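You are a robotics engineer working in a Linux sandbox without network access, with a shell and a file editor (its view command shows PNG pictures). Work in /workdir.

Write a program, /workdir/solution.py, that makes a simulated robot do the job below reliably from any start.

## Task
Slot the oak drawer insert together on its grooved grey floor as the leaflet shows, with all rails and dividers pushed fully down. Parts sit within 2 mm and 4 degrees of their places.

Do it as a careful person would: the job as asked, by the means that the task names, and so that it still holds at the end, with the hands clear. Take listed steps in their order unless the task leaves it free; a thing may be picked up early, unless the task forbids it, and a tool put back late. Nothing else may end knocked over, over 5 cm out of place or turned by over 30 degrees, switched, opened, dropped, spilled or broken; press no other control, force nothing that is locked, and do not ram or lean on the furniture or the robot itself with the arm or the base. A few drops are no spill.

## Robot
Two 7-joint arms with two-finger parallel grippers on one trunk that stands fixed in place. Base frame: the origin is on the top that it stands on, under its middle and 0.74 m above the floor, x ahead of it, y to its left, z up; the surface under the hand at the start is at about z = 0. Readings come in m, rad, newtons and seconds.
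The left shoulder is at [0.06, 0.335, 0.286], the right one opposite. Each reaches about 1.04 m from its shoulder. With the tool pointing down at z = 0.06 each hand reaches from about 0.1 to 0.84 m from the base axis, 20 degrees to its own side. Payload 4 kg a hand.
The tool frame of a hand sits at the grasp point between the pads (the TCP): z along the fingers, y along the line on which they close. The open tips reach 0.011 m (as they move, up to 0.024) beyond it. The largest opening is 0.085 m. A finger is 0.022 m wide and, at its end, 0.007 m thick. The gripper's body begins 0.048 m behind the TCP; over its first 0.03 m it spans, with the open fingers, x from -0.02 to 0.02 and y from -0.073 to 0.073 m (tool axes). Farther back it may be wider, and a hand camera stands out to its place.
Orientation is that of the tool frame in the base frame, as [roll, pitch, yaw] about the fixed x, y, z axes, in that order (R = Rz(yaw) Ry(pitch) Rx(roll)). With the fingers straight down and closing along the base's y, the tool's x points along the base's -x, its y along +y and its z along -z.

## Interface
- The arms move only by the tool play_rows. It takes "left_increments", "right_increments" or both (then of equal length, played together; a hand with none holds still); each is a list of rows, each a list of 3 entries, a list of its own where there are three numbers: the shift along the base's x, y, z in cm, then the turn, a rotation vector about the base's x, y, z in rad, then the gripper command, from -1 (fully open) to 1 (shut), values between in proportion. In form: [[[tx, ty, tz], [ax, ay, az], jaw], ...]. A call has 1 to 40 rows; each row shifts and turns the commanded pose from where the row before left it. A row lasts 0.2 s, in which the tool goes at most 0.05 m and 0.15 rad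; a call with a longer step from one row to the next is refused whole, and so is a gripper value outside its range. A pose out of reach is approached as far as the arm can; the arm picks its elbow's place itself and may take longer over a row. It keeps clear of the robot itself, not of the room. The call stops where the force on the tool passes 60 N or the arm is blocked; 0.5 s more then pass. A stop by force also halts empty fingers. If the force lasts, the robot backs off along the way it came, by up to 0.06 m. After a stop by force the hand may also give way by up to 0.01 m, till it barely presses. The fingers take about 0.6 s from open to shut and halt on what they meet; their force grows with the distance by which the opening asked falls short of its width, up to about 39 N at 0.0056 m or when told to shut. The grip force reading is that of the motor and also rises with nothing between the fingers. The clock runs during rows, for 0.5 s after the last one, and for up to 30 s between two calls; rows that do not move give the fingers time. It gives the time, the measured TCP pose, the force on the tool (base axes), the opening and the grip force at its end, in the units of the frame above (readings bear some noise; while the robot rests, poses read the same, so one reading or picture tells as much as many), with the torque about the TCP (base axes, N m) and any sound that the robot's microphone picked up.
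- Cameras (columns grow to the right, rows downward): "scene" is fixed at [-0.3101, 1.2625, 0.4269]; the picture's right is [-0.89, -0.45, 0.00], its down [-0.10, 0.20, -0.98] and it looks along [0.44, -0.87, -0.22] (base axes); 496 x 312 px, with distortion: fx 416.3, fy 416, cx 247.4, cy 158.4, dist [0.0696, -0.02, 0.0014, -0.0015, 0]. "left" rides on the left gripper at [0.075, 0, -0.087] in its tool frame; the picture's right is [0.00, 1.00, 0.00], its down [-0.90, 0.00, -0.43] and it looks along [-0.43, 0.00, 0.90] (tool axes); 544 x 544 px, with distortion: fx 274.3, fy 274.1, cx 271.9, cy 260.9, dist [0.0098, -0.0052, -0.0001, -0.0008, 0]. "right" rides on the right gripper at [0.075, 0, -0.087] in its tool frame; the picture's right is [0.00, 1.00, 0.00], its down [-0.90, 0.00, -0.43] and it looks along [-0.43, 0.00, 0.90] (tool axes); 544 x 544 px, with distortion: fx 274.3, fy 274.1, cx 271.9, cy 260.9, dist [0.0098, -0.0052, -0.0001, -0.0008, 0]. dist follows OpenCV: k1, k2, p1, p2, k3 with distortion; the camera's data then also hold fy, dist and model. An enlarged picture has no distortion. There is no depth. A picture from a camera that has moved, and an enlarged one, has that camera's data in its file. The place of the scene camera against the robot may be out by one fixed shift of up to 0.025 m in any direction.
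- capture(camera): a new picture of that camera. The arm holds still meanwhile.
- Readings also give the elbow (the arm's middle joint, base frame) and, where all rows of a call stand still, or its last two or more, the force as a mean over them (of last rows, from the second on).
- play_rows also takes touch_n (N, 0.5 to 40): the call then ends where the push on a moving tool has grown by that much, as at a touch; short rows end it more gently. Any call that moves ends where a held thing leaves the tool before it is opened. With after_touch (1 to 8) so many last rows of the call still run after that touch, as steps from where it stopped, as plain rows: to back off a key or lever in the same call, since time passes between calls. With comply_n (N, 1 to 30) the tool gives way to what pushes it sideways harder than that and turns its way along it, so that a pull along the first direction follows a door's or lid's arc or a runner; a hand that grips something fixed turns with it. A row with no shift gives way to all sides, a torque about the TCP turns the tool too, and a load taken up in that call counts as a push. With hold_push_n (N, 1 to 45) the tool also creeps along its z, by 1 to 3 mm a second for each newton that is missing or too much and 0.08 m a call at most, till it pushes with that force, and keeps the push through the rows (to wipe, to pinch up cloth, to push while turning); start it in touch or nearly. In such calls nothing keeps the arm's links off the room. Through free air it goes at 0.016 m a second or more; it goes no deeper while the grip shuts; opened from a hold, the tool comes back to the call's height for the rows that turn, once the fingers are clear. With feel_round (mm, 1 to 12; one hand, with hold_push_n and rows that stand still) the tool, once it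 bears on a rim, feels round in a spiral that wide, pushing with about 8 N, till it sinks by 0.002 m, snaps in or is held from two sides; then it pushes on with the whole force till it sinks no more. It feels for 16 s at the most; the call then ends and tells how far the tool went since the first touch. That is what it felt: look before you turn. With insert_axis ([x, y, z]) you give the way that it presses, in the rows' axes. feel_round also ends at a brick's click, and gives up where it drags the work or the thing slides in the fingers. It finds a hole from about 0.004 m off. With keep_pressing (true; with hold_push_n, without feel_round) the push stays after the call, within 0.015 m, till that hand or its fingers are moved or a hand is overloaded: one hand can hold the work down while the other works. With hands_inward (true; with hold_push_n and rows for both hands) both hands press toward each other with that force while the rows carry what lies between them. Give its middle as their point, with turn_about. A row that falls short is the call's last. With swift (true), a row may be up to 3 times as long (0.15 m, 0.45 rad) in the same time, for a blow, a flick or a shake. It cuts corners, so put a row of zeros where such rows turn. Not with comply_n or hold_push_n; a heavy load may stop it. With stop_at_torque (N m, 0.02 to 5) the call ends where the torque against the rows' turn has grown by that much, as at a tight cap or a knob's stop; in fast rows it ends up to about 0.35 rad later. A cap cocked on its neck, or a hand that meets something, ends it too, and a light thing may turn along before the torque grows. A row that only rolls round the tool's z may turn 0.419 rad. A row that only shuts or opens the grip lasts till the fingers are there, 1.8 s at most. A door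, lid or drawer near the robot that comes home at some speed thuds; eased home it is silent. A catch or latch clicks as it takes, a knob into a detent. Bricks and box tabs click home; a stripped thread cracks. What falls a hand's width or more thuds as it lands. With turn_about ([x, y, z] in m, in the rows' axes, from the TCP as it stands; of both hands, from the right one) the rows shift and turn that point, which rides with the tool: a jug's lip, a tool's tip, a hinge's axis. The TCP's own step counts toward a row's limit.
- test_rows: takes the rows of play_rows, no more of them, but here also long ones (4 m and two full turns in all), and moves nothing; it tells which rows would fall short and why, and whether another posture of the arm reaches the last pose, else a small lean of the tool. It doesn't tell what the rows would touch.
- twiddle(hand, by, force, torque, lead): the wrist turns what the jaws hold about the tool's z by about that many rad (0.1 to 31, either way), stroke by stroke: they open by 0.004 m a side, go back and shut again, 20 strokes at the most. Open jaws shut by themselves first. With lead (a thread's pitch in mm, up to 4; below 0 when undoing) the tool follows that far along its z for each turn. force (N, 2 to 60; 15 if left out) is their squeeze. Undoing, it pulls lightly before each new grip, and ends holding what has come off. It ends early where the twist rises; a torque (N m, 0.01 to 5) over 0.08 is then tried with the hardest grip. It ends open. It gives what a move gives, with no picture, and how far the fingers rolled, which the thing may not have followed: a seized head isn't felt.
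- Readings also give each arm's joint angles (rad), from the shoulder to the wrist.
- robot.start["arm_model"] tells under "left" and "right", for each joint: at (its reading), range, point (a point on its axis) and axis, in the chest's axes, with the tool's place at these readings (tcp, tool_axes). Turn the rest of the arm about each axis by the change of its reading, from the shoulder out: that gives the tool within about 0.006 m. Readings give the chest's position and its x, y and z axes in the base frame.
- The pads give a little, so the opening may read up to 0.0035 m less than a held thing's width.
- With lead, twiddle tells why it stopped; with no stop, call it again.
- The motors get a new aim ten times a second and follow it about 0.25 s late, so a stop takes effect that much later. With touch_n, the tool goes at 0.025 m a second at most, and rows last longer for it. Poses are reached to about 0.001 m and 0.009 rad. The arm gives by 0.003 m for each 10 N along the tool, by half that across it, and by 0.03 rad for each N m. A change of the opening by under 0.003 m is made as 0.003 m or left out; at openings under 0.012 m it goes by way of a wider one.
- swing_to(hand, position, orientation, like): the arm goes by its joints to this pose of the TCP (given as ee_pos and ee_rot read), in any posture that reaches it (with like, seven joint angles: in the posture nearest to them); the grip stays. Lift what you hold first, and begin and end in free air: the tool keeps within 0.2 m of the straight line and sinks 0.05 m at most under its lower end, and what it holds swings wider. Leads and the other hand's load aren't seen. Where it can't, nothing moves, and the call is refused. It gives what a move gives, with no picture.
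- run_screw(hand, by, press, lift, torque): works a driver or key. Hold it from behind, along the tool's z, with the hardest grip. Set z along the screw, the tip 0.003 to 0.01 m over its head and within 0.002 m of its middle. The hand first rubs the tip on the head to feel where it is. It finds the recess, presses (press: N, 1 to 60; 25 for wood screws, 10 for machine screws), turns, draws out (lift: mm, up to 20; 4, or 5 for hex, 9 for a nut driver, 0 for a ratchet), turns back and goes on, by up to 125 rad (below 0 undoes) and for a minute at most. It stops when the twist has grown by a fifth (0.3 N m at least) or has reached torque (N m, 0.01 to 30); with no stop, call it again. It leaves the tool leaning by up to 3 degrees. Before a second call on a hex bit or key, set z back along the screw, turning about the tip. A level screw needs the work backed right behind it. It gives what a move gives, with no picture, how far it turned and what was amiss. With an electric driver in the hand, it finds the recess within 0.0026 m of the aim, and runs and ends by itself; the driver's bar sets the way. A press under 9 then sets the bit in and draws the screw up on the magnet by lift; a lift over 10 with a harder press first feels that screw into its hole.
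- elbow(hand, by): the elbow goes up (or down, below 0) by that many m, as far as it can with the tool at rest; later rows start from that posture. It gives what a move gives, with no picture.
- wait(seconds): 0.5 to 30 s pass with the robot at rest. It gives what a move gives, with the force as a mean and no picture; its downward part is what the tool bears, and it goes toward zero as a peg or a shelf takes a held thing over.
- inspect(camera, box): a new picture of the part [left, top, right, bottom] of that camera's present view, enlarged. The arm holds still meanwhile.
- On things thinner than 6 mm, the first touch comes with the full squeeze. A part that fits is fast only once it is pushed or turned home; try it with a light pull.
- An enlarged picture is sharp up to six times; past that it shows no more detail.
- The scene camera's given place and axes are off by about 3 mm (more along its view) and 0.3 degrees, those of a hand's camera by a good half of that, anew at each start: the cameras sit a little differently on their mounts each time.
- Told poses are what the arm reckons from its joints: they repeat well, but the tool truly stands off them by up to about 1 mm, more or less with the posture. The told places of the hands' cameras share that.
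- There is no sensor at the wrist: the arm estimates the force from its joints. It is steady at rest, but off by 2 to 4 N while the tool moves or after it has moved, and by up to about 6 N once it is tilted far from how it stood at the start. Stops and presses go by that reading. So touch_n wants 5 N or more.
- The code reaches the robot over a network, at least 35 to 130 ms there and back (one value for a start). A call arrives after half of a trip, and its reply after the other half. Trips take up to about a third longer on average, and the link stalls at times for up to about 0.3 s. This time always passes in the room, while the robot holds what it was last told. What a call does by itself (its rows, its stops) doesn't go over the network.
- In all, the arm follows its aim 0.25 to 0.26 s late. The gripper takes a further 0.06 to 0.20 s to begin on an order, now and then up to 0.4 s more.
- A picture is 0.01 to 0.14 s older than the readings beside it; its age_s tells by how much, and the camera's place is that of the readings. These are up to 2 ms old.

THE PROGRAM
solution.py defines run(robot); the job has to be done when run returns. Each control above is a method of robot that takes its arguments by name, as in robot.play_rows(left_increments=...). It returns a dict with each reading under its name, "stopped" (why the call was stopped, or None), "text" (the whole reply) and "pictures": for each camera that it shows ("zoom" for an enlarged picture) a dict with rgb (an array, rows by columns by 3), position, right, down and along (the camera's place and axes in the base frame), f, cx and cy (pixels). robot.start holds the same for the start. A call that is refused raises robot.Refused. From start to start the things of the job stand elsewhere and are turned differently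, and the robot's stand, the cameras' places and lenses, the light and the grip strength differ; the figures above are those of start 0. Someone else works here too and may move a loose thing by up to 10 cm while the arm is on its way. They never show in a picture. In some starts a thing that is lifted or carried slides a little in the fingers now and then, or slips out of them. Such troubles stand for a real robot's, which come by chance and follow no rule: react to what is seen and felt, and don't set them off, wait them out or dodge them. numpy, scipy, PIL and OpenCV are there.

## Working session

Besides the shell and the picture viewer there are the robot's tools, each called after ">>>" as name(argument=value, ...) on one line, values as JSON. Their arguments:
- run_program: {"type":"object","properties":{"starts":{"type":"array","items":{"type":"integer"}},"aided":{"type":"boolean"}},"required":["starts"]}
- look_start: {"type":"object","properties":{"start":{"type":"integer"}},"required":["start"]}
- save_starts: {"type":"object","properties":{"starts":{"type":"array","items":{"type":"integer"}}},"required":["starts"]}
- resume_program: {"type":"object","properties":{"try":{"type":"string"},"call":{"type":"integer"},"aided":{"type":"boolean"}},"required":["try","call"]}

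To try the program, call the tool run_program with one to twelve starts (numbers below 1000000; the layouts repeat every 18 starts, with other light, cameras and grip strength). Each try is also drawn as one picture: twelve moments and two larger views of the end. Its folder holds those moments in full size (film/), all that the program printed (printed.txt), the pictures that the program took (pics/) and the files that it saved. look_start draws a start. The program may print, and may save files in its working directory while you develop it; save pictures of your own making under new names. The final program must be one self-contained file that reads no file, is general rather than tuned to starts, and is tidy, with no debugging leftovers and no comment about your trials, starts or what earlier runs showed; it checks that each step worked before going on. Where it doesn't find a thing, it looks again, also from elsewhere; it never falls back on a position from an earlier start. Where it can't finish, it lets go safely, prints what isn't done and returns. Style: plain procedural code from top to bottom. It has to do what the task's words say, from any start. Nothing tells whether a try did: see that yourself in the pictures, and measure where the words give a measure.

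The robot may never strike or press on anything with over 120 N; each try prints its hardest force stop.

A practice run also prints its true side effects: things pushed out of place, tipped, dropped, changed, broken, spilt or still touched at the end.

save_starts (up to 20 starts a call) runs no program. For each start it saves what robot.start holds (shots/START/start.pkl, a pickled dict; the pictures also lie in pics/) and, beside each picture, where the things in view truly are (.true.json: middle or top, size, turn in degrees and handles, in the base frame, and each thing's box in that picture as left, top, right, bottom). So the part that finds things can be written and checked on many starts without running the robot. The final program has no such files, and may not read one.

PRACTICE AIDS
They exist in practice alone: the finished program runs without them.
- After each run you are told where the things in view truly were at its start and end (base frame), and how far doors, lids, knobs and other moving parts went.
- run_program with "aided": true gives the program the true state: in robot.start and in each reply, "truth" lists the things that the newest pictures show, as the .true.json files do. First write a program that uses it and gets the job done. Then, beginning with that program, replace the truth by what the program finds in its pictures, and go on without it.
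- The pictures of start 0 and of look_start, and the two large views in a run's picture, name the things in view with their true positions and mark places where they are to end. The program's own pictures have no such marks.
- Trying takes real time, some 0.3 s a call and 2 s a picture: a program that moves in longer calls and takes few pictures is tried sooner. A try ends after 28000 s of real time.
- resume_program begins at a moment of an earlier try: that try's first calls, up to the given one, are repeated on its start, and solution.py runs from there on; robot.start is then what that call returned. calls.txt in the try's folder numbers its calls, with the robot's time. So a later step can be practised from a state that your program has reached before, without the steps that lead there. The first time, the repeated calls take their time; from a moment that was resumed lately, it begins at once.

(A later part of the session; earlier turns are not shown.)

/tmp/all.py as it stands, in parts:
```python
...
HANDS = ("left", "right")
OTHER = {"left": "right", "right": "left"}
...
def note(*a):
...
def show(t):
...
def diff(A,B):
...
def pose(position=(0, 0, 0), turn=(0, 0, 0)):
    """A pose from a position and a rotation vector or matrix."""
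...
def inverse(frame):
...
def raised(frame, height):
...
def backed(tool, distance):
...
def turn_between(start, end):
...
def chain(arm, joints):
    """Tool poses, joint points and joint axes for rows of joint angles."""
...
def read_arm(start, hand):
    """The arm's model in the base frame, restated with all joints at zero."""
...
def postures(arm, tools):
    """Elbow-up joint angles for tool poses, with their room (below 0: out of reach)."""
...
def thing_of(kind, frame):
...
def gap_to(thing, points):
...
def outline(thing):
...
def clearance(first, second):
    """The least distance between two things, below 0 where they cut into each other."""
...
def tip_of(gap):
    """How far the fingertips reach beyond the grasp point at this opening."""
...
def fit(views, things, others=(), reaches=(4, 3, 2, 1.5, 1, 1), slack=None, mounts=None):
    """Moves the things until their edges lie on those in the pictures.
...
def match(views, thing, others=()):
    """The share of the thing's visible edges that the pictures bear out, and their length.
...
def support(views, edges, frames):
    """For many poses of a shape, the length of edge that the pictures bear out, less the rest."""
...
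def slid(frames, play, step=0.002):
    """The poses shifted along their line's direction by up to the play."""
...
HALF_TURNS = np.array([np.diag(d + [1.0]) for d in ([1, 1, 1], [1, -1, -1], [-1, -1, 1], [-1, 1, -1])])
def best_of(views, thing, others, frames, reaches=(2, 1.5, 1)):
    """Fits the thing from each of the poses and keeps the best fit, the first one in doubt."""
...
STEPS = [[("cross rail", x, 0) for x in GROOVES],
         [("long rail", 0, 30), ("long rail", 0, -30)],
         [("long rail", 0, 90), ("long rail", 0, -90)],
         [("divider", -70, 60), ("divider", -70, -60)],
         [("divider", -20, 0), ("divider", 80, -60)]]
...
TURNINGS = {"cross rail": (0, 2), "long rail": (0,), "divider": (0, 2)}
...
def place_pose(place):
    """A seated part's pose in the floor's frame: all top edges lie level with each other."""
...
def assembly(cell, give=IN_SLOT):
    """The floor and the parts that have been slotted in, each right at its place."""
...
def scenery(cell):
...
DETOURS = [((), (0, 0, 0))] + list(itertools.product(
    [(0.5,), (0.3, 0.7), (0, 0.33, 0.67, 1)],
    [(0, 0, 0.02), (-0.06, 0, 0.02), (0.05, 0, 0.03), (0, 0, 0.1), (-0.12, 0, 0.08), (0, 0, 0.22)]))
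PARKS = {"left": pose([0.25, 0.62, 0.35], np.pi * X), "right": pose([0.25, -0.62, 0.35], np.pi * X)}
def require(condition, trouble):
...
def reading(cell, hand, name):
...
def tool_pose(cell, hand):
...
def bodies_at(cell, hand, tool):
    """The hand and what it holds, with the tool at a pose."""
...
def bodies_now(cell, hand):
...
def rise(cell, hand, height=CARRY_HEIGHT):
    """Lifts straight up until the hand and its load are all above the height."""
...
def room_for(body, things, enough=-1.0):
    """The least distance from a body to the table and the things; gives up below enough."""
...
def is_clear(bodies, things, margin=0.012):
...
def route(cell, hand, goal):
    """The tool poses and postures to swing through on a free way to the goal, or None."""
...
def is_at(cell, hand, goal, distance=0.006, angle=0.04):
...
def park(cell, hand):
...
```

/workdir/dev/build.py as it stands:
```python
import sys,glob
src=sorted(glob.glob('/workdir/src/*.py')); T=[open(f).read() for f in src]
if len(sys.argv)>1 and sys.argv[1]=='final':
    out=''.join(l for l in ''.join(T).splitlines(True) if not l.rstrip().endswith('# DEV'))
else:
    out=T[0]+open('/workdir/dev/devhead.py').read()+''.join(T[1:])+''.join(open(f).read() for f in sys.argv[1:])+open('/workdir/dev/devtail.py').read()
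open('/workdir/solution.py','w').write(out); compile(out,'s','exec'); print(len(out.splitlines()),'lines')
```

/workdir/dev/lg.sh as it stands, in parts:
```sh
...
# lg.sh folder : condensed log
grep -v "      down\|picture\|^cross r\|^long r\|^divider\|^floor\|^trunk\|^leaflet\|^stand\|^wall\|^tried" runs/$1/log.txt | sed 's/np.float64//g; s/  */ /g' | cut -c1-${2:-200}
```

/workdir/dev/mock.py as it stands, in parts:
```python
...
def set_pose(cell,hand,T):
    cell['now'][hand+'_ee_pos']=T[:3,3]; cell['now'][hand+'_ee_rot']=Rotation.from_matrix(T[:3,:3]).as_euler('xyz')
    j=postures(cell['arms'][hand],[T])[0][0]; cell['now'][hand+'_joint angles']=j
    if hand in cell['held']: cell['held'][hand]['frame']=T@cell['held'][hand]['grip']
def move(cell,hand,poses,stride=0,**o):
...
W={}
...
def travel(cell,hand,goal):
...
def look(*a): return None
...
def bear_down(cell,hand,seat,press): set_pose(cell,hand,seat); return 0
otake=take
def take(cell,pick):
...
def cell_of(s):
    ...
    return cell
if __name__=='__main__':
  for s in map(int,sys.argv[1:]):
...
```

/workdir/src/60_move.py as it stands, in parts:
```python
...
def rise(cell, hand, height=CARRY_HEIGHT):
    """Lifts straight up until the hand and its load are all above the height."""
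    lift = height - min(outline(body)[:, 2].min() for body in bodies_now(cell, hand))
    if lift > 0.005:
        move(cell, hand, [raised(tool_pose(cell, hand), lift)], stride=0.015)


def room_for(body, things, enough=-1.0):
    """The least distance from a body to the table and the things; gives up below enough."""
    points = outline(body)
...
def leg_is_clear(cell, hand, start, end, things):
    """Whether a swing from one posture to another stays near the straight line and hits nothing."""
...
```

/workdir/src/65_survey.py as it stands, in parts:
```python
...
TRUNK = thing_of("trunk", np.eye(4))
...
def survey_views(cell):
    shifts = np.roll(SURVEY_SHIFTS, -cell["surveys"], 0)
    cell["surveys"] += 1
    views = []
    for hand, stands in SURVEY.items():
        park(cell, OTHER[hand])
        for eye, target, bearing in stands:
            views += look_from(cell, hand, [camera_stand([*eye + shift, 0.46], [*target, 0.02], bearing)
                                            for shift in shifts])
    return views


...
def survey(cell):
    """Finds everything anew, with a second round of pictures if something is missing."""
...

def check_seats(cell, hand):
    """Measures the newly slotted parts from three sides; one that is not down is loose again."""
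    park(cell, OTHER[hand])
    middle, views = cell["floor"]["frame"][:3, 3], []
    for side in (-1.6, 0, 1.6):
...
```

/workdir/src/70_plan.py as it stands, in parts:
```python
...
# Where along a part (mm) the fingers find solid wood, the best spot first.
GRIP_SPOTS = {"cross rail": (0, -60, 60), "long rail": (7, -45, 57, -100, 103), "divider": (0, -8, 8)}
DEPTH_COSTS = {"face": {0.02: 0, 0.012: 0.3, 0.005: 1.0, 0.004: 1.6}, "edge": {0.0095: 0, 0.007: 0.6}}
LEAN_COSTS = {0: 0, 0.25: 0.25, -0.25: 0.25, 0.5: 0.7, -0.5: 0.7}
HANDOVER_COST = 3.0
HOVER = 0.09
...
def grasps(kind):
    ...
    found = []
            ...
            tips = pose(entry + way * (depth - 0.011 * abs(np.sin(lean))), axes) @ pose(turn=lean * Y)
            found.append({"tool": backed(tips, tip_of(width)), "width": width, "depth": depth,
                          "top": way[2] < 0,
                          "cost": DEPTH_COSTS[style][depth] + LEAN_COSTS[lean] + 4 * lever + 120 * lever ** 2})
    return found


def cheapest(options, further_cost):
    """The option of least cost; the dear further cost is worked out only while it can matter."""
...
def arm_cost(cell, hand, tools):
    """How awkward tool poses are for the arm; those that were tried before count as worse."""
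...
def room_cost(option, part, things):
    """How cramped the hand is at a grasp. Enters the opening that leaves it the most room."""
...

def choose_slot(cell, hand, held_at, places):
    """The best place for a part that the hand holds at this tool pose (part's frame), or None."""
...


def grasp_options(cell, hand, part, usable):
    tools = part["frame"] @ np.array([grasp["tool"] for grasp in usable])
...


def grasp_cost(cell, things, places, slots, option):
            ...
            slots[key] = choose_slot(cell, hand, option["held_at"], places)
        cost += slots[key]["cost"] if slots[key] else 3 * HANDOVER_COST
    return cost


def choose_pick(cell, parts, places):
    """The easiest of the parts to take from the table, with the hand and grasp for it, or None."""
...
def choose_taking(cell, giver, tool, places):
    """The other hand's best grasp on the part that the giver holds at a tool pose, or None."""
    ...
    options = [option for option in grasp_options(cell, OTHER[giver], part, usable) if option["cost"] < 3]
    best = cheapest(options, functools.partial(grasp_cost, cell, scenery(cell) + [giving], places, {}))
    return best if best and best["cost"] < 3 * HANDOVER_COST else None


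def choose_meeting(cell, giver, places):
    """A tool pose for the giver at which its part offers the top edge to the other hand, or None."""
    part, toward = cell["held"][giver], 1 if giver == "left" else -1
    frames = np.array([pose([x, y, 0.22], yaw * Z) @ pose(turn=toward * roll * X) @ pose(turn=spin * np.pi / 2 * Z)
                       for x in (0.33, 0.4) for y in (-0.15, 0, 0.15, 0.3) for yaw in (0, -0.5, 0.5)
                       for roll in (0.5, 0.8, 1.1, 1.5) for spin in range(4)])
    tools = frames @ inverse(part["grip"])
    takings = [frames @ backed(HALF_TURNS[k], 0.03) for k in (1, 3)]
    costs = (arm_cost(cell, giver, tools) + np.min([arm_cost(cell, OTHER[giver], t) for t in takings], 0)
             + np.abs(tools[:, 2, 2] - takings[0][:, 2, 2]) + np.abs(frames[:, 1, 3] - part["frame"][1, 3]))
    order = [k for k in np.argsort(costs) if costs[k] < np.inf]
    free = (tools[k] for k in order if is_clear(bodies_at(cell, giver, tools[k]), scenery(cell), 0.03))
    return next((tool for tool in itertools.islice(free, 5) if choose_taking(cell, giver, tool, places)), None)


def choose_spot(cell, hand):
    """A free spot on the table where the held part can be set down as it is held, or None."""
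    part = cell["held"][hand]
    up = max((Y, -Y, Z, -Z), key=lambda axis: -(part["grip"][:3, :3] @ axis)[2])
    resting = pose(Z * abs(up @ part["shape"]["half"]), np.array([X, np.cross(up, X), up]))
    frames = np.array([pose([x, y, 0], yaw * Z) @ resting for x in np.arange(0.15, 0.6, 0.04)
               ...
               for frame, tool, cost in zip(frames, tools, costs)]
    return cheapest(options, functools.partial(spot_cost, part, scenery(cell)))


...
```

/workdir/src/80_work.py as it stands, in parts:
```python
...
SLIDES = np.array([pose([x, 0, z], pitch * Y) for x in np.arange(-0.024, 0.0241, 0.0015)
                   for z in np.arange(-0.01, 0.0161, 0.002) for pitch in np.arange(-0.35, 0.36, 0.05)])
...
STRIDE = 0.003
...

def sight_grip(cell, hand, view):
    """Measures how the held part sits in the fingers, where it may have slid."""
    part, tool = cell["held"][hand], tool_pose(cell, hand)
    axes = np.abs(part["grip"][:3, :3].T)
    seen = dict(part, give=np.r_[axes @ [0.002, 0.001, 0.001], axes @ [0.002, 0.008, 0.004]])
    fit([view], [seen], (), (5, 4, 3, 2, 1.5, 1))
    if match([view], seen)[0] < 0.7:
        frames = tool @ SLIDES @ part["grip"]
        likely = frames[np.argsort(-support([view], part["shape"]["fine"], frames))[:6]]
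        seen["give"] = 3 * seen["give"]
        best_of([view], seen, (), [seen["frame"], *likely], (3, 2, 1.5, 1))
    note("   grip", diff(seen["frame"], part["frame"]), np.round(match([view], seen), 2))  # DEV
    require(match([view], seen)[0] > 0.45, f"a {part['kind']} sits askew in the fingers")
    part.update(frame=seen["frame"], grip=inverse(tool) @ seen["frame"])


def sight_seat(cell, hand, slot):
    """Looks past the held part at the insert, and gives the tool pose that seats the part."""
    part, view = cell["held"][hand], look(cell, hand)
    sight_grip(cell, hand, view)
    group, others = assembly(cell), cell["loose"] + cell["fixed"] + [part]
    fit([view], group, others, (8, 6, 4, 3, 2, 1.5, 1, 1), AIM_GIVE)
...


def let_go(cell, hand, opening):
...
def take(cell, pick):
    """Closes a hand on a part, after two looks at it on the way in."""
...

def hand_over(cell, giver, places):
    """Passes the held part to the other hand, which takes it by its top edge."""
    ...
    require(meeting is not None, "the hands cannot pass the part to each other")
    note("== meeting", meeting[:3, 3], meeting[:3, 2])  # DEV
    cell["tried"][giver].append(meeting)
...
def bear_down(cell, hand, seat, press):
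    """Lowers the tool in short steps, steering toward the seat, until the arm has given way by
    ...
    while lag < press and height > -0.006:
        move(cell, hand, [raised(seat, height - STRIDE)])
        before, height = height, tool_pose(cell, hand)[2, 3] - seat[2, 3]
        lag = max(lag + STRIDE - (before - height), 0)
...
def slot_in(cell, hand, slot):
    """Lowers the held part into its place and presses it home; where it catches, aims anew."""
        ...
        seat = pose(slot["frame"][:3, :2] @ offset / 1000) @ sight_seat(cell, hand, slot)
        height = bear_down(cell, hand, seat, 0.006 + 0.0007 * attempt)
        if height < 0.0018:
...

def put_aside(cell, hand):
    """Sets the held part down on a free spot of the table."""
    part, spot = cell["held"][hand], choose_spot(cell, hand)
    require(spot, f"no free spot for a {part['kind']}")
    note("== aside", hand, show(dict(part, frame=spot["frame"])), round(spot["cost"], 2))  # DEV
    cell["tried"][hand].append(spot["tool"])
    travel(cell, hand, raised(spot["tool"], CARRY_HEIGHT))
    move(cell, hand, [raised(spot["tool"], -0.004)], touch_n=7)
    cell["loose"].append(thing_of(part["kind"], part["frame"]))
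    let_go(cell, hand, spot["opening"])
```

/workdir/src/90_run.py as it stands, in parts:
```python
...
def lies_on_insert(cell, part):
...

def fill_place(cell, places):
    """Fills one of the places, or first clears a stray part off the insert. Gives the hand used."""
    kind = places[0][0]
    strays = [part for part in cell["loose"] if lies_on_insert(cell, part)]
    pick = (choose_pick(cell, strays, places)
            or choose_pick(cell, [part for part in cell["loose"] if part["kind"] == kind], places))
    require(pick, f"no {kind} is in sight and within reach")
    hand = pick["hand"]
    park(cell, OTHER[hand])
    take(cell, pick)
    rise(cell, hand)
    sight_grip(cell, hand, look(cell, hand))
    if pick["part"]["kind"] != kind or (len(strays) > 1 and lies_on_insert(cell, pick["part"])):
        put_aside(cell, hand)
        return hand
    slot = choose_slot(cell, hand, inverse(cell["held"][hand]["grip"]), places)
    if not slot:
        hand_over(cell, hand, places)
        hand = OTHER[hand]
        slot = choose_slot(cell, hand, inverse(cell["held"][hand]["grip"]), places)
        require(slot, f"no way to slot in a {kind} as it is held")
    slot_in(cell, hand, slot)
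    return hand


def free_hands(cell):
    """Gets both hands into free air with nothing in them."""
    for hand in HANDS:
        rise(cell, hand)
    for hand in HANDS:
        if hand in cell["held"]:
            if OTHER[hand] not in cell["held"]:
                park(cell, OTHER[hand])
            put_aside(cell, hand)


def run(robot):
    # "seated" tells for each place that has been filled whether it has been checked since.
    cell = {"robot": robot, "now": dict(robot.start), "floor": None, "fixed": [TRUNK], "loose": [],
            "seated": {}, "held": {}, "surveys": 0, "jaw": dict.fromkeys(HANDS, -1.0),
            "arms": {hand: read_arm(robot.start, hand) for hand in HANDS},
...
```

View /tmp/p.png

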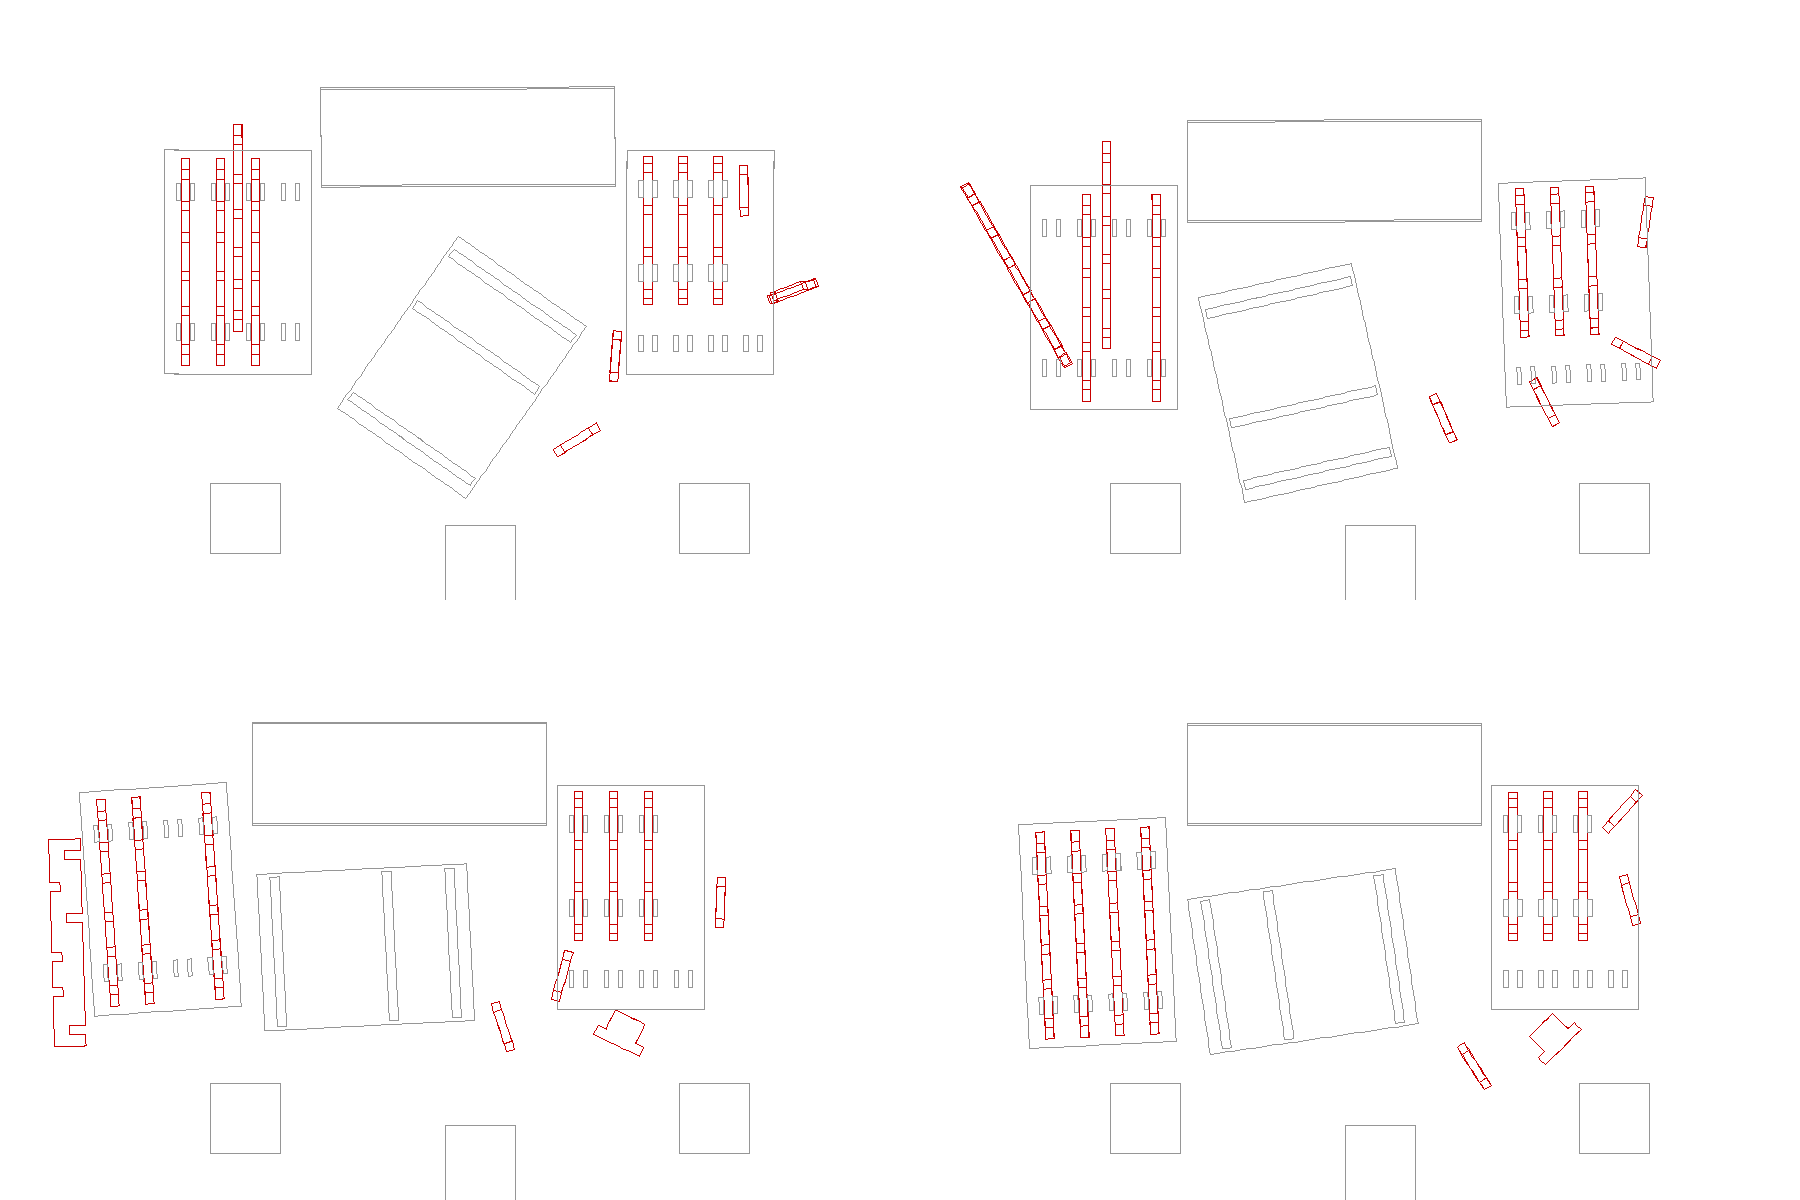

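```bash
cd /workdir && python3 - <<'EOF'
def sub(p,a,b,n=1):
    p='src/'+p; s=open(p).read(); assert a in s,(p,a); open(p,'w').write(s.replace(a,b) if n==0 else s.replace(a,b,n))
def between(p,a,b,new):
    p='src/'+p; s=open(p).read(); i=s.index(a); j=s.index(b,i) if b else len(s); open(p,'w').write(s[:i]+new+s[j:])
P='70_plan.py'
sub(P,'(7, -45, 57, -100, 103)','(7, -45, 57, -100, 103, -118, 118)')
sub(P,'{0.02: 0, 0.012: 0.3, 0.005: 1.0, 0.004: 1.6}','{0.02: 0, 0.012: 0.4, 0.0047: 7.0}')
sub(P,'''            found.append({"tool": backed(tips, tip_of(width)), "width": width, "depth": depth,
                          "top": way[2] < 0,
                          "cost": DEPTH_COSTS[style][depth] + LEAN_COSTS[lean] + 4 * lever + 120 * lever ** 2})''',
'''            strain = (4 * lever + 120 * lever ** 2) * (2 if depth < 0.015 and style == "face" else 1)
            found.append({"tool": backed(tips, tip_of(width)), "width": width, "depth": depth,
                          "top": way[2] < 0,
                          "cost": DEPTH_COSTS[style][depth] + LEAN_COSTS[lean] + strain})''')
between(P,'def choose_slot(','def grasp_options','''def setting_cost(cell, hand, kind, things, option):
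    """What it costs to open the fingers where a part is set; a hand that holds it needs a way there."""
    cost = room_cost(option, thing_of(kind, option["frame"]), things)
    if cost < np.inf and hand in cell["held"] and not route(cell, hand, raised(option["tool"], HOVER)):
        return np.inf
    return cost


def choose_slot(cell, hand, held_at, places):
    """The best place for a part that the hand holds at this tool pose (part's frame), or None."""
    options = [{"place": place, "turning": HALF_TURNS[k], "width": 0.012,
                "frame": cell["floor"]["frame"] @ place_pose(place) @ HALF_TURNS[k]}
               for place in places for k in TURNINGS[place[0]]]
    tools = np.array([option["frame"] @ held_at for option in options])
    costs = np.maximum(arm_cost(cell, hand, tools), arm_cost(cell, hand, raised(tools, HOVER)))
    for option, tool, cost in zip(options, tools, costs):
        option.update(tool=tool, cost=cost if tool[2, 2] < -0.75 else np.inf)
    return cheapest(options, functools.partial(setting_cost, cell, hand, places[0][0], scenery(cell)))


''')
sub(P,'''        cost += slots[key]["cost"] if slots[key] else 3 * HANDOVER_COST
''','''        option["fits"] = bool(slots[key])
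        cost += slots[key]["cost"] if slots[key] else HANDOVER_COST + 1
''')
between(P,'    best = cheapest(options, functools.partial(grasp_cost, cell, scenery(cell) + [giving]','def choose_meeting','''    best = cheapest(options, functools.partial(grasp_cost, cell, scenery(cell) + [giving], places, {}))
    return best if best and best["fits"] else None


''')
between(P,'def choose_meeting','def choose_spot','''def choose_meeting(cell, giver, places):
    """A tool pose for the giver at which its part offers the top edge to the other hand, or None."""
    part, toward = cell["held"][giver], 1 if giver == "left" else -1
    frames = np.array([pose([x, y, z], yaw * Z) @ pose(turn=toward * roll * X) @ pose(turn=spin * Z)
                       for x in (0.33, 0.4) for y in np.arange(-0.3, 0.4, 0.11) for z in (0.16, 0.22)
                       for yaw in (0, -0.5, 0.5) for roll in (0.5, 0.8, 1.1, 1.5)
                       for spin in np.arange(4) * np.pi / 2])
    tools, middles = frames @ inverse(part["grip"]), frames[:, :3, 3]
    takings = [frames @ backed(HALF_TURNS[k], 0.03) for k in (1, 3)]
    beside_insert = gap_to(cell["floor"], middles * [1, 1, 0])
    costs = (arm_cost(cell, giver, tools) + np.min([arm_cost(cell, OTHER[giver], t) for t in takings], 0)
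             + np.abs(tools[:, 2, 2] - takings[0][:, 2, 2]) + np.abs(middles[:, 1] - part["frame"][1, 3])
             + 5 * middles[:, 2] - 15 * np.clip(beside_insert, 0, 0.06))
    order = [k for k in np.argsort(costs) if costs[k] < np.inf]
    free = (tools[k] for k in order if is_clear(bodies_at(cell, giver, tools[k]), scenery(cell), 0.03))
    return next((tool for tool in itertools.islice(free, 12)
                 if choose_taking(cell, giver, tool, places) and route(cell, giver, tool)), None)


''')
between(P,'    return cheapest(options, functools.partial(spot_cost',None,'''    return cheapest(options, functools.partial(spot_cost, cell, hand, scenery(cell)))


def spot_cost(cell, hand, things, option):
    lying = dict(cell["held"][hand], frame=option["frame"])
    room = 0.05
    for thing in things:
        room = min(room, clearance(lying, thing))
        if room < 0.008:
            return np.inf
    return 0.03 / room - 0.6 + setting_cost(cell, hand, lying["kind"], things, option)
''')
P='80_work.py'
between(P,'def sight_grip','def sight_seat','''def sight_grip(cell, hand, view):
    """Measures how the held part sits in the fingers, where it may have slid."""
    part, tool, others = cell["held"][hand], tool_pose(cell, hand), assembly(cell)
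    axes = np.abs(part["grip"][:3, :3].T)
    seen = dict(part, give=np.r_[axes @ [0.002, 0.001, 0.001], axes @ [0.002, 0.008, 0.004]])
    fit([view], [seen], others, (5, 4, 3, 2, 1.5, 1))
    share = match([view], seen, others)[0]
    if share < 0.7:
        frames = tool @ SLIDES @ part["grip"]
        likely = frames[np.argsort(-support([view], part["shape"]["fine"], frames))[:6]]
        shifted = dict(seen, give=3 * seen["give"])
        best_of([view], shifted, others, [seen["frame"], *likely], (3, 2, 1.5, 1))
        note("   slide?", round(share, 2), diff(shifted["frame"], part["frame"]), np.round(match([view], shifted, others), 2))  # DEV
        if match([view], shifted, others)[0] > share + 0.1:
            seen = shifted
    note("   grip", diff(seen["frame"], part["frame"]), np.round(match([view], seen, others), 2))  # DEV
    require(match([view], seen, others)[0] > 0.45, f"a {part['kind']} sits askew in the fingers")
    part.update(frame=seen["frame"], grip=inverse(tool) @ seen["frame"])


''')
between(P,'def hand_over','    note("== meeting"','''def hand_over(cell, giver, meeting, places):
    """Passes the held part to the other hand, which takes it by its top edge."""
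''')
sub(P,'''        move(cell, hand, [raised(seat, height - STRIDE)])
''','''        tool = tool_pose(cell, hand)
        halfway = pose([*(tool[:2, 3] + seat[:2, 3]) / 2, tool[2, 3] - STRIDE],
                       pose(turn=turn_between(tool, seat) / 2)[:3, :3] @ tool[:3, :3])
        move(cell, hand, [halfway])
''')
sub(P,'''        height = bear_down(cell''','''        move(cell, hand, [raised(seat, tool_pose(cell, hand)[2, 3] - seat[2, 3] - 0.001)])
        height = bear_down(cell''')
between(P,'def put_aside',None,'''def put_aside(cell, hand):
    """Sets the held part down on a free spot of the table, or else on whatever is beneath it."""
    part, spot = cell["held"][hand], choose_spot(cell, hand)
    if spot:
        note("== aside", hand, show(dict(part, frame=spot["frame"])), round(spot["cost"], 2))  # DEV
        cell["tried"][hand].append(spot["tool"])
        travel(cell, hand, raised(spot["tool"], HOVER))
    move(cell, hand, [raised(tool_pose(cell, hand), -0.003 - outline(part)[:, 2].min())], touch_n=7)
    move(cell, hand, [raised(tool_pose(cell, hand), 0.001)])
    cell["loose"].append(thing_of(part["kind"], part["frame"]))
    let_go(cell, hand, spot["opening"] if spot else part["width"] + 0.008)
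''')
P='90_run.py'
between(P,'def fill_place',None,'''def fill_place(cell, places):
    """Fills one of the places, unless a part first has to be moved out of the way or taken anew."""
    kind = places[0][0]
    strays = [part for part in cell["loose"] if lies_on_insert(cell, part)]
    pick = (choose_pick(cell, strays, places)
            or choose_pick(cell, [part for part in cell["loose"] if part["kind"] == kind], places))
    require(pick, f"no {kind} is in sight and within reach")
    hand, slot = pick["hand"], None
    park(cell, OTHER[hand])
    take(cell, pick)
    rise(cell, hand)
    sight_grip(cell, hand, look(cell, hand))
    in_the_way = len(strays) > 1 and lies_on_insert(cell, pick["part"])
    if pick["part"]["kind"] == kind and pick["depth"] > 0.006 and not in_the_way:
        slot = choose_slot(cell, hand, inverse(cell["held"][hand]["grip"]), places)
        meeting = None if slot else choose_meeting(cell, hand, places)
        if meeting is not None:
            hand_over(cell, hand, meeting, places)
            hand = OTHER[hand]
            slot = choose_slot(cell, hand, inverse(cell["held"][hand]["grip"]), places)
    if slot:
        slot_in(cell, hand, slot)
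    else:
        put_aside(cell, hand)


def free_hands(cell):
    """Gets both hands into free air with nothing in them."""
    if len(cell["held"]) == 2:
        giver = next(iter(cell["held"]))
        let_go(cell, giver, cell["held"][giver]["width"] + 0.014)
    for hand in HANDS:
        rise(cell, hand)
    for hand in list(cell["held"]):
        if route(cell, OTHER[hand], PARKS[OTHER[hand]]):
            park(cell, OTHER[hand])
        put_aside(cell, hand)


def run(robot):
    # "seated" tells for each place that has been filled whether it has been checked since.
    cell = {"robot": robot, "now": dict(robot.start), "floor": None, "fixed": [TRUNK], "loose": [],
            "seated": {}, "held": {}, "surveys": 0, "jaw": dict.fromkeys(HANDS, -1.0),
            "arms": {hand: read_arm(robot.start, hand) for hand in HANDS},
            "mounts": {hand: np.eye(4) for hand in HANDS}, "tried": {hand: [] for hand in HANDS}}
    for hand in HANDS:
        rise(cell, hand, 0.36)
    surveyed = False
    for _ in range(60):
        try:
            if not surveyed:
                free_hands(cell)
                survey(cell)
                surveyed = True
            step = next((step for step in STEPS if not all(map(cell["seated"].get, step))), None)
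            if step is None:
                break
            places = [place for place in step if place not in cell["seated"]]
            if places:
                fill_place(cell, places)
            else:
                check_seats(cell)
        except (RuntimeError, robot.Refused) as trouble:
            print(f"Trouble: {trouble}.")
            note("!! TROUBLE", trouble)  # DEV
            surveyed = False
            cell["troubles"] = cell.get("troubles", 0) + 1  # DEV
            if cell["troubles"] > 7:  # DEV
                break  # DEV
    for clear_up in (free_hands, functools.partial(park, hand="left"), functools.partial(park, hand="right")):
        try:
            clear_up(cell)
        except (RuntimeError, robot.Refused) as trouble:
            print(f"Trouble: {trouble}.")
    undone = [place for step in STEPS for place in step if not cell["seated"].get(place)]
    print(f"Not done: {undone}." if undone else "All rails and dividers are slotted in.")
''')
P='65_survey.py'
sub(P,'def check_seats(cell, hand):','def check_seats(cell):')
sub(P,'''    park(cell, OTHER[hand])
    middle, views''','''    hand = "left" if is_at(cell, "right", PARKS["right"]) else "right"
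    park(cell, OTHER[hand])
    middle, views''')
EOF
sed -i 's/^otake=take/def put_aside(cell,hand):\n    spot=choose_spot(cell,hand); require(spot,"no spot"); part=cell["held"][hand]; travel(cell,hand,raised(spot["tool"],HOVER)); set_pose(cell,hand,spot["tool"]); cell["loose"].append(thing_of(part["kind"],part["frame"])); let_go(cell,hand,spot["opening"]); W["t"].append("aside %s c9"%part["frame"][:2,3])\nohand=hand_over\ndef hand_over(cell,giver,meeting,places):\n    W["t"].append("meet %s"%(meeting@cell["held"][giver]["grip"])[:3,3]); ohand(cell,giver,meeting,places)\notake=take/' dev/mock.py
(python3 dev/mock.py 0 1 2 3 4 5 6 7 8 > /tmp/m1.txt 2>&1 &  python3 dev/mock.py 9 10 11 12 13 14 15 16 17 > /tmp/m2.txt 2>&1; wait); cat /tmp/m1.txt /tmp/m2.txt
```

```text
    divider l:w72 x0 d10 l29 m4 c4.6 -> meet [ 0.4  -0.3   0.16] -> r:top x0 d20 l0 m7 c0.2 1s
start 0 [ 0 16 11] 4s
start 1 [ 0 20  4] 3s
    long rail l:w45 x7 d10 l0 m7 c3.1 -> meet [0.4  0.36 0.16] -> r:top x-45 d20 l0 m7 c0.5 0s
    divider r:w72 x0 d10 l14 m7 c3.8 -> meet [ 0.4  -0.3   0.16] -> l:top x0 d12 l0 m4 c1.1 1s
start 2 [ 0 23  8] 3s
start 3 [ 0 19  7] 2s
    divider l:w72 x0 d10 l0 m7 c3.5 -> meet [ 0.4  -0.3   0.16] -> r:top x0 d12 l0 m7 c0.4 1s
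start 4 [ 0 21  7] 4s
    long rail l:top x7 d20 l0 m7 c1.1 0s
    divider l:w72 x0 d10 l14 m4 c4.3 -> meet [ 0.4  -0.3   0.16] -> r:top x0 d20 l0 m7 c0.2 1s
start 5 [ 0 17 12] 3s
start 6 [ 0 19  6  0  0  1] 3s
    long rail l:w45 x2 d10 l14 m7 c3.4 -> meet [0.4  0.36 0.16] -> r:top x57 d20 l0 m7 c0.8 0s
start 7 [ 0 20  9  1] 3s
    long rail l:w45 x2 d10 l14 m7 c3.3 -> meet [0.4  0.36 0.16] -> r:top x57 d20 l0 m7 c0.8 0s
    divider l:top x6 d12 l14 m4 c1.1 1s
start 8 [ 0 18  8  1] 4s
start 9 [ 0 18  7] 2s
   FAIL no way right ['l:top x-118 d20 l0 m7 c6.1', 'meet [0.33 0.36 0.16]', 'r:top x7 d20 l0 m7 c0.0']
start 10 [0 8 3] 2s
    long rail l:w45 x7 d10 l0 m7 c3.2 -> meet [0.4  0.36 0.16] -> r:top x-45 d20 l0 m7 c0.4 1s
start 11 [ 0 18 14] 3s
    divider r:w72 x0 d10 l29 m7 c4.5 -> meet [ 0.4  -0.3   0.16] -> l:top x0 d20 l0 m7 c0.3 1s
start 12 [ 0 22  7] 3s
    divider r:w72 x0 d10 l14 m7 c3.8 -> meet [ 0.4  -0.3   0.16] -> l:top x0 d12 l0 m3 c1.3 1s
start 13 [ 0 20  5  1  0  1] 3s
    long rail l:w45 x7 d10 l0 m7 c3.3 -> meet [0.4  0.36 0.16] -> r:top x-45 d20 l0 m7 c0.4 1s
    divider l:w72 x0 d10 l14 m7 c3.8 -> meet [ 0.4  -0.3   0.16] -> r:top x0 d20 l0 m7 c0.0 0s
start 14 [ 0 17 16  0  0  1] 4s
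    long rail l:w45 x-95 d7 l14 m2 c6.3 -> meet [0.4  0.36 0.16] -> r:top x7 d20 l0 m7 c0.0 1s
    divider l:w72 x0 d10 l0 m7 c3.5 -> meet [ 0.4  -0.19  0.16] -> r:top x0 d12 l0 m7 c0.4 1s
start 15 [ 0 20 11  1] 4s
    long rail l:w45 x7 d10 l0 m7 c3.0 -> meet [0.4  0.36 0.16] -> r:top x-45 d20 l0 m7 c0.9 1s
start 16 [ 0 13 13  3] 4s
   FAIL no way right ['l:top x103 d20 l0 m7 c1.9', 'meet [0.4  0.36 0.16]', 'r:top x-45 d20 l0 m7 c0.4']
start 17 [0 7 8] 2s
```

```bash
cd /workdir && cat > /tmp/dbg.py <<'EOF'
import sys; S=list(map(int,sys.argv[1:])); sys.argv=['x']
src=open('/workdir/dev/mock.py').read().replace("if __name__=='__main__':","if 0:")
exec(src)
oroute=route
def route(cell,hand,goal):
    r=oroute(cell,hand,goal)
    if r is None:
        arm, start = cell["arms"][hand], tool_pose(cell, hand)
        present, final = reading(cell, hand, "joint angles"), postures(arm, [goal])[0][0]
        print(hand,start[:3,3],goal[:3,3],goal[:3,2],present,final)
        things = scenery(cell) + bodies_now(cell, OTHER[hand])
        for halts, offset in DETOURS[:1]+DETOURS[-6:]:
            shares = np.array([*halts, 1])
            tools = chain(arm, present + np.outer(shares, final - present))[0]
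            tools[:, 2, 3] = start[2, 3] + shares * (goal[2, 3] - start[2, 3])
            tools[:, :3, 3] += offset; tools[-1] = goal
            joints, room = postures(arm, tools); out=[]
            for a,b in zip([present,*joints],joints):
                T=chain(arm,np.linspace(a,b,15))[0]
                w=min((room_for(bd,[t]),t['kind'],bd['kind'],k) for k,tl in enumerate(T) for bd in bodies_at(cell,hand,tl) for t in things)
                if w[0]<0.012: out.append((len(out),round(w[0],3),)+w[1:])
                else: out.append('ok')
            print('  ',offset,room,out)
    return r
for s in S:
    cell=cell_of(s); W['t']=[]
    try:
        for step in STEPS:
            while [p for p in step if p not in cell['seated']]: fill_place(cell,[p for p in step if p not in cell['seated']])
    except RuntimeError as e: print(e)
EOF
python3 /tmp/dbg.py 10 17 | sed 's/np.float64//g' | cut -c1-230
```

```text
right [ 0.25 -0.62  0.35] [0.297 0.314 0.262] [ 0.23   0.421 -0.878] [-0.994  0.085  0.     1.631  0.     1.426  0.994] [1.256 0.61  0.    1.273 0.127 0.77  1.316]
   (0, 0, 0) [0.62] [(0, (-0.044), 'hand', 'hand', 13)]
   (0, 0, 0.02) [0.553 0.782 0.884 0.675 0.62 ] ['ok', 'ok', 'ok', (3, (-0.042), 'hand', 'hand', 9), 'ok']
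   (-0.06, 0, 0.02) [0.557 0.818 0.832 0.663 0.62 ] ['ok', 'ok', 'ok', (3, (-0.042), 'hand', 'hand', 7), 'ok']
   (0.05, 0, 0.03) [0.51  0.702 0.799 0.729 0.62 ] ['ok', 'ok', 'ok', (3, (-0.044), 'hand', 'hand', 10), (4, (-0.021), 'hand', 'hand', 0)]
   (0, 0, 0.1) [0.296 0.529 0.762 0.675 0.62 ] ['ok', 'ok', 'ok', (3, (-0.044), 'hand', 'hand', 10), 'ok']
   (-0.12, 0, 0.08) [0.365 0.636 0.902 0.84  0.62 ] ['ok', 'ok', 'ok', (3, (-0.042), 'hand', 'hand', 9), 'ok']
   (0, 0, 0.22) [-0.15   0.072  0.208  0.125  0.62 ] ['ok', 'ok', 'ok', (3, (-0.008), 'hand', 'hand', 9), 'ok']
no way right
left [0.553 0.39  0.149] [0.172 0.006 0.151] [-0.  0. -1.] [-0.123  0.595  0.     1.568  0.002  0.979  0.123] [1.233 0.302 0.    2.076 0.    0.764 1.687]
   (0, 0, 0) [0.455] [(0, (-0.019), 'stand', 'hand', 2)]
   (0, 0, 0.02) [0.882 0.807 0.648 0.487 0.455] ['ok', (1, (-0.021), 'stand', 'long rail', 7), 'ok', 'ok', 'ok']
   (-0.06, 0, 0.02) [0.779 0.635 0.527 0.444 0.455] ['ok', 'ok', 'ok', (3, (-0.038), 'trunk', 'hand', 14), (4, (-0.038), 'trunk', 'hand', 0)]
   (0.05, 0, 0.03) [0.892 0.91  0.783 0.561 0.455] [(0, (-0.026), 'wall', 'hand', 14), (1, (-0.048), 'stand', 'long rail', 8), (2, (-0.009), 'stand', 'long rail', 0), 'ok', 'ok']
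   (0, 0, 0.1) [0.789 0.852 0.794 0.641 0.455] ['ok', (1, (0.01), 'stand', 'long rail', 5), 'ok', 'ok', 'ok']
   (-0.12, 0, 0.08) [0.695 0.581 0.544 0.547 0.455] ['ok', 'ok', 'ok', (3, (-0.043), 'trunk', 'long rail', 14), (4, (-0.043), 'trunk', 'long rail', 0)]
   (0, 0, 0.22) [0.427 0.488 0.53  0.551 0.455] [(0, (0.01), 'wall', 'hand', 7), 'ok', 'ok', 'ok', 'ok']
right [ 0.25 -0.62  0.35] [0.4   0.344 0.284] [-0.     0.479 -0.878] [-0.994  0.085  0.     1.631  0.     1.425  0.994] [ 0.994  0.834  0.     0.779 -0.295  1.117  0.651]
   (0, 0, 0) [0.429] [(0, (-0.018), 'wall', 'hand', 9)]
   (0, 0, 0.02) [0.553 0.704 0.694 0.366 0.429] ['ok', 'ok', (2, (-0.019), 'wall', 'hand', 12), (3, (-0.015), 'wall', 'hand', 0), 'ok']
   (-0.06, 0, 0.02) [0.557 0.746 0.908 0.56  0.429] ['ok', 'ok', 'ok', (3, (-0.032), 'hand', 'hand', 9), 'ok']
   (0.05, 0, 0.03) [0.511 0.615 0.399 0.066 0.429] ['ok', 'ok', (2, (-0.055), 'wall', 'hand', 13), (3, (-0.055), 'wall', 'hand', 1), 'ok']
   (0, 0, 0.1) [ 0.297  0.447  0.406 -0.045  0.429] ['ok', 'ok', (2, (-0.007), 'wall', 'hand', 12), (3, (-0.003), 'wall', 'hand', 0), 'ok']
   (-0.12, 0, 0.08) [0.365 0.572 0.8   0.52  0.429] ['ok', 'ok', 'ok', (3, (-0.032), 'hand', 'hand', 6), 'ok']
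   (0, 0, 0.22) [-0.15  -0.089 -1.    -1.     0.429] ['ok', 'ok', 'ok', 'ok', 'ok']
no way right
```

```bash
cd /workdir && cat > dev/ed.py <<'EOF'
def sub(p,a,b,n=1):
    p='/workdir/src/'+p; s=open(p).read(); assert a in s,(p,a); open(p,'w').write(s.replace(a,b) if n==0 else s.replace(a,b,n))
def between(p,a,b,new):
    p='/workdir/src/'+p; s=open(p).read(); i=s.index(a); j=s.index(b,i) if b else len(s); open(p,'w').write(s[:i]+new+s[j:])
EOF
cat > dev/mockall.sh <<'EOF'
cd /workdir; (python3 dev/mock.py 0 1 2 3 4 5 6 7 8 > /tmp/m1.txt 2>&1 &  python3 dev/mock.py 9 10 11 12 13 14 15 16 17 > /tmp/m2.txt 2>&1; wait); cat /tmp/m1.txt /tmp/m2.txt
EOF
python3 - <<'EOF'
exec(open('dev/ed.py').read())
P='60_move.py'
between(P,'# A detour halts','PARKS = {','''DETOURS = [(0, 0, 0.02), (-0.06, 0, 0.02), (0.05, 0, 0.03), (0, 0, 0.1), (-0.12, 0, 0.08),
           (-0.04, 0, 0.2), (-0.02, 0.1, 0.04), (-0.02, -0.1, 0.04)]
''')
between(P,'def route(','def is_at(','''def route(cell, hand, goal):
    """The tool poses and postures to swing through on the shortest free way to the goal, or None."""
    arm, start = cell["arms"][hand], tool_pose(cell, hand)
    present, final = reading(cell, hand, "joint angles"), postures(arm, [goal])[0][0]
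    line = chain(arm, np.linspace(present, final, 5))[0]
    line[:, 2, 3] = np.linspace(start[2, 3], goal[2, 3], 5)
    tools = [start, goal, backed(goal, 0.1)] + [pose(shift) @ tool for shift in DETOURS for tool in line]
    joints, room = postures(arm, tools)
    joints[0] = present
    things = scenery(cell) + bodies_now(cell, OTHER[hand])
    unreached = {k for k in range(1, len(tools))
                 if room[k] > 0 and is_clear(bodies_at(cell, hand, tools[k]), things)}
    efforts = np.linalg.norm(joints[:, None] - joints, axis=2) + 0.5 * (1 - np.eye(len(tools)))
    ways = sorted((efforts[0, k] + efforts[k, 1], efforts[0, k], (0, k)) for k in unreached)
    for _ in range(200 if 1 in unreached else 0):
        ways = [entry for entry in ways if entry[2][-1] in unreached]
        if not ways:
            break
        _, effort, way = ways.pop(0)
        if leg_is_clear(cell, hand, joints[way[-2]], joints[way[-1]], things):
            if way[-1] == 1:
                return [(tools[k], joints[k]) for k in way[1:]]
            unreached.remove(way[-1])
            spent = effort + efforts[way[-1]]
            ways = sorted(ways + [(spent[k] + efforts[k, 1], spent[k], (*way, k)) for k in unreached])
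    return None


''')
EOF
bash dev/mockall.sh | grep "start\|FAIL\|c[6-9]\."
```

```text
start 0 [ 0 14 12  1] 5s
start 1 [ 0 20  4] 4s
start 2 [ 0 23  8] 5s
start 3 [ 0 19  7] 3s
start 4 [ 0 21  7] 5s
start 5 [ 0 17 12] 5s
start 6 [ 0 19  7] 4s
start 7 [ 0 20 10] 4s
start 8 [ 0 18  9] 5s
start 9 [ 0 18  7] 3s
   FAIL no way right ['l:top x-118 d20 l0 m7 c6.1', 'meet [0.33 0.36 0.16]', 'r:top x7 d20 l0 m7 c0.0']
start 10 [0 8 3] 3s
start 11 [ 0 18 14] 5s
start 12 [ 0 22  7] 4s
start 13 [ 0 20  7] 4s
start 14 [ 0 17 17] 5s
    long rail l:w45 x-95 d7 l14 m2 c6.3 -> meet [0.4  0.36 0.16] -> r:top x7 d20 l0 m7 c0.0 1s
start 15 [ 0 20 12] 5s
start 16 [ 0 13 16] 6s
start 17 [ 0 17 10] 4s
```

```bash
cd /workdir && cat > /tmp/dbg.py <<'EOF'
import sys; S=list(map(int,sys.argv[1:])); sys.argv=['x']
src=open('/workdir/dev/mock.py').read().replace("if __name__=='__main__':","if 0:")
exec(src)
oroute=route; oleg=leg_is_clear; L=[]
def leg_is_clear(cell,hand,a,b,things):
    r=oleg(cell,hand,a,b,things); L.append(r); return r
def route(cell,hand,goal):
    L.clear(); r=oroute(cell,hand,goal)
    if r is None:
        things = scenery(cell) + bodies_now(cell, OTHER[hand])
        print(hand,len(L),sum(L),goal,tool_pose(cell,OTHER[hand]),[round(room_for(bodies_at(cell,hand,backed(goal,d))[0],things),3) for d in (0,0.05,0.1,0.15)],postures(cell['arms'][hand],[backed(goal,0.1)]))
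    return r
for s in S:
    cell=cell_of(s); W['t']=[]
    try:
        for step in STEPS:
            while [p for p in step if p not in cell['seated']]: fill_place(cell,[p for p in step if p not in cell['seated']])
    except RuntimeError as e: print(e)
EOF
python3 /tmp/dbg.py 10 | sed 's/np.float64//g' | cut -c1-230
```

```text
right 200 28 [[-0.878  0.421  0.23   0.297]
 [ 0.479  0.77   0.421  0.314]
 [ 0.     0.479 -0.878  0.262]
 [ 0.     0.     0.     1.   ]] [[ 0.878 -0.421  0.23   0.427]
 [-0.479 -0.77   0.421  0.292]
 [-0.    -0.479 -0.878  0.183]
 [ 0.     0.     0.     1.   ]] [(0.023), (0.023), (0.023), (0.023)] (array([[1.274, 0.447, 0.   , 1.262, 0.12 , 0.944, 1.322]]), array([0.794]))
no way right
```

```bash
cd /workdir && python3 - <<'EOF'
exec(open('dev/ed.py').read())
P='60_move.py'
sub(P,'def route(cell, hand, goal):','def route(cell, hand, goal, things=None):')
sub(P,'''    things = scenery(cell) + bodies_now(cell, OTHER[hand])
    unreached''','''    things = things or scenery(cell) + bodies_now(cell, OTHER[hand])
    unreached''')
sub(P,'range(200 if 1 in unreached else 0)','range(120 if 1 in unreached else 0)')
P='70_plan.py'
sub(P,'''    return best if best and best["fits"] else None
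''','''    if best and best["fits"] and route(cell, OTHER[giver], backed(best["tool"], HOVER),
                                       scenery(cell) + [giving, part]):
        return best
    return None
''')
P='80_work.py'
sub(P,'''stride=0.015)
    rise(cell, hand)


def take''','''stride=0.015)


def take''')
EOF
bash dev/mockall.sh | grep "start\|FAIL\|c[6-9]\."; python3 dev/build.py
```

```text
start 0 [ 0 14 12  1] 4s
start 1 [ 0 20  4] 4s
start 2 [ 0 23  8] 5s
start 3 [ 0 19  7] 3s
start 4 [ 0 21  7] 5s
start 5 [ 0 17 12] 5s
start 6 [ 0 19  7] 4s
start 7 [ 0 20 10] 4s
start 8 [ 0 18  9] 5s
start 9 [ 0 18  7] 3s
   FAIL no way left ['l:top x-118 d20 l0 m7 c6.1', 'meet [0.33 0.36 0.16]', 'r:top x7 d20 l0 m7 c0.0']
start 10 [0 7 4 1] 4s
start 11 [ 0 18 14] 4s
start 12 [ 0 22  7] 4s
start 13 [ 0 20  7] 4s
start 14 [ 0 17 17] 5s
    long rail l:w45 x-95 d7 l14 m2 c6.3 -> meet [0.4  0.36 0.16] -> r:top x7 d20 l0 m7 c0.0 1s
start 15 [ 0 20 12] 5s
start 16 [ 0 13 16] 5s
start 17 [ 0 17 10] 4s
1558 lines
```

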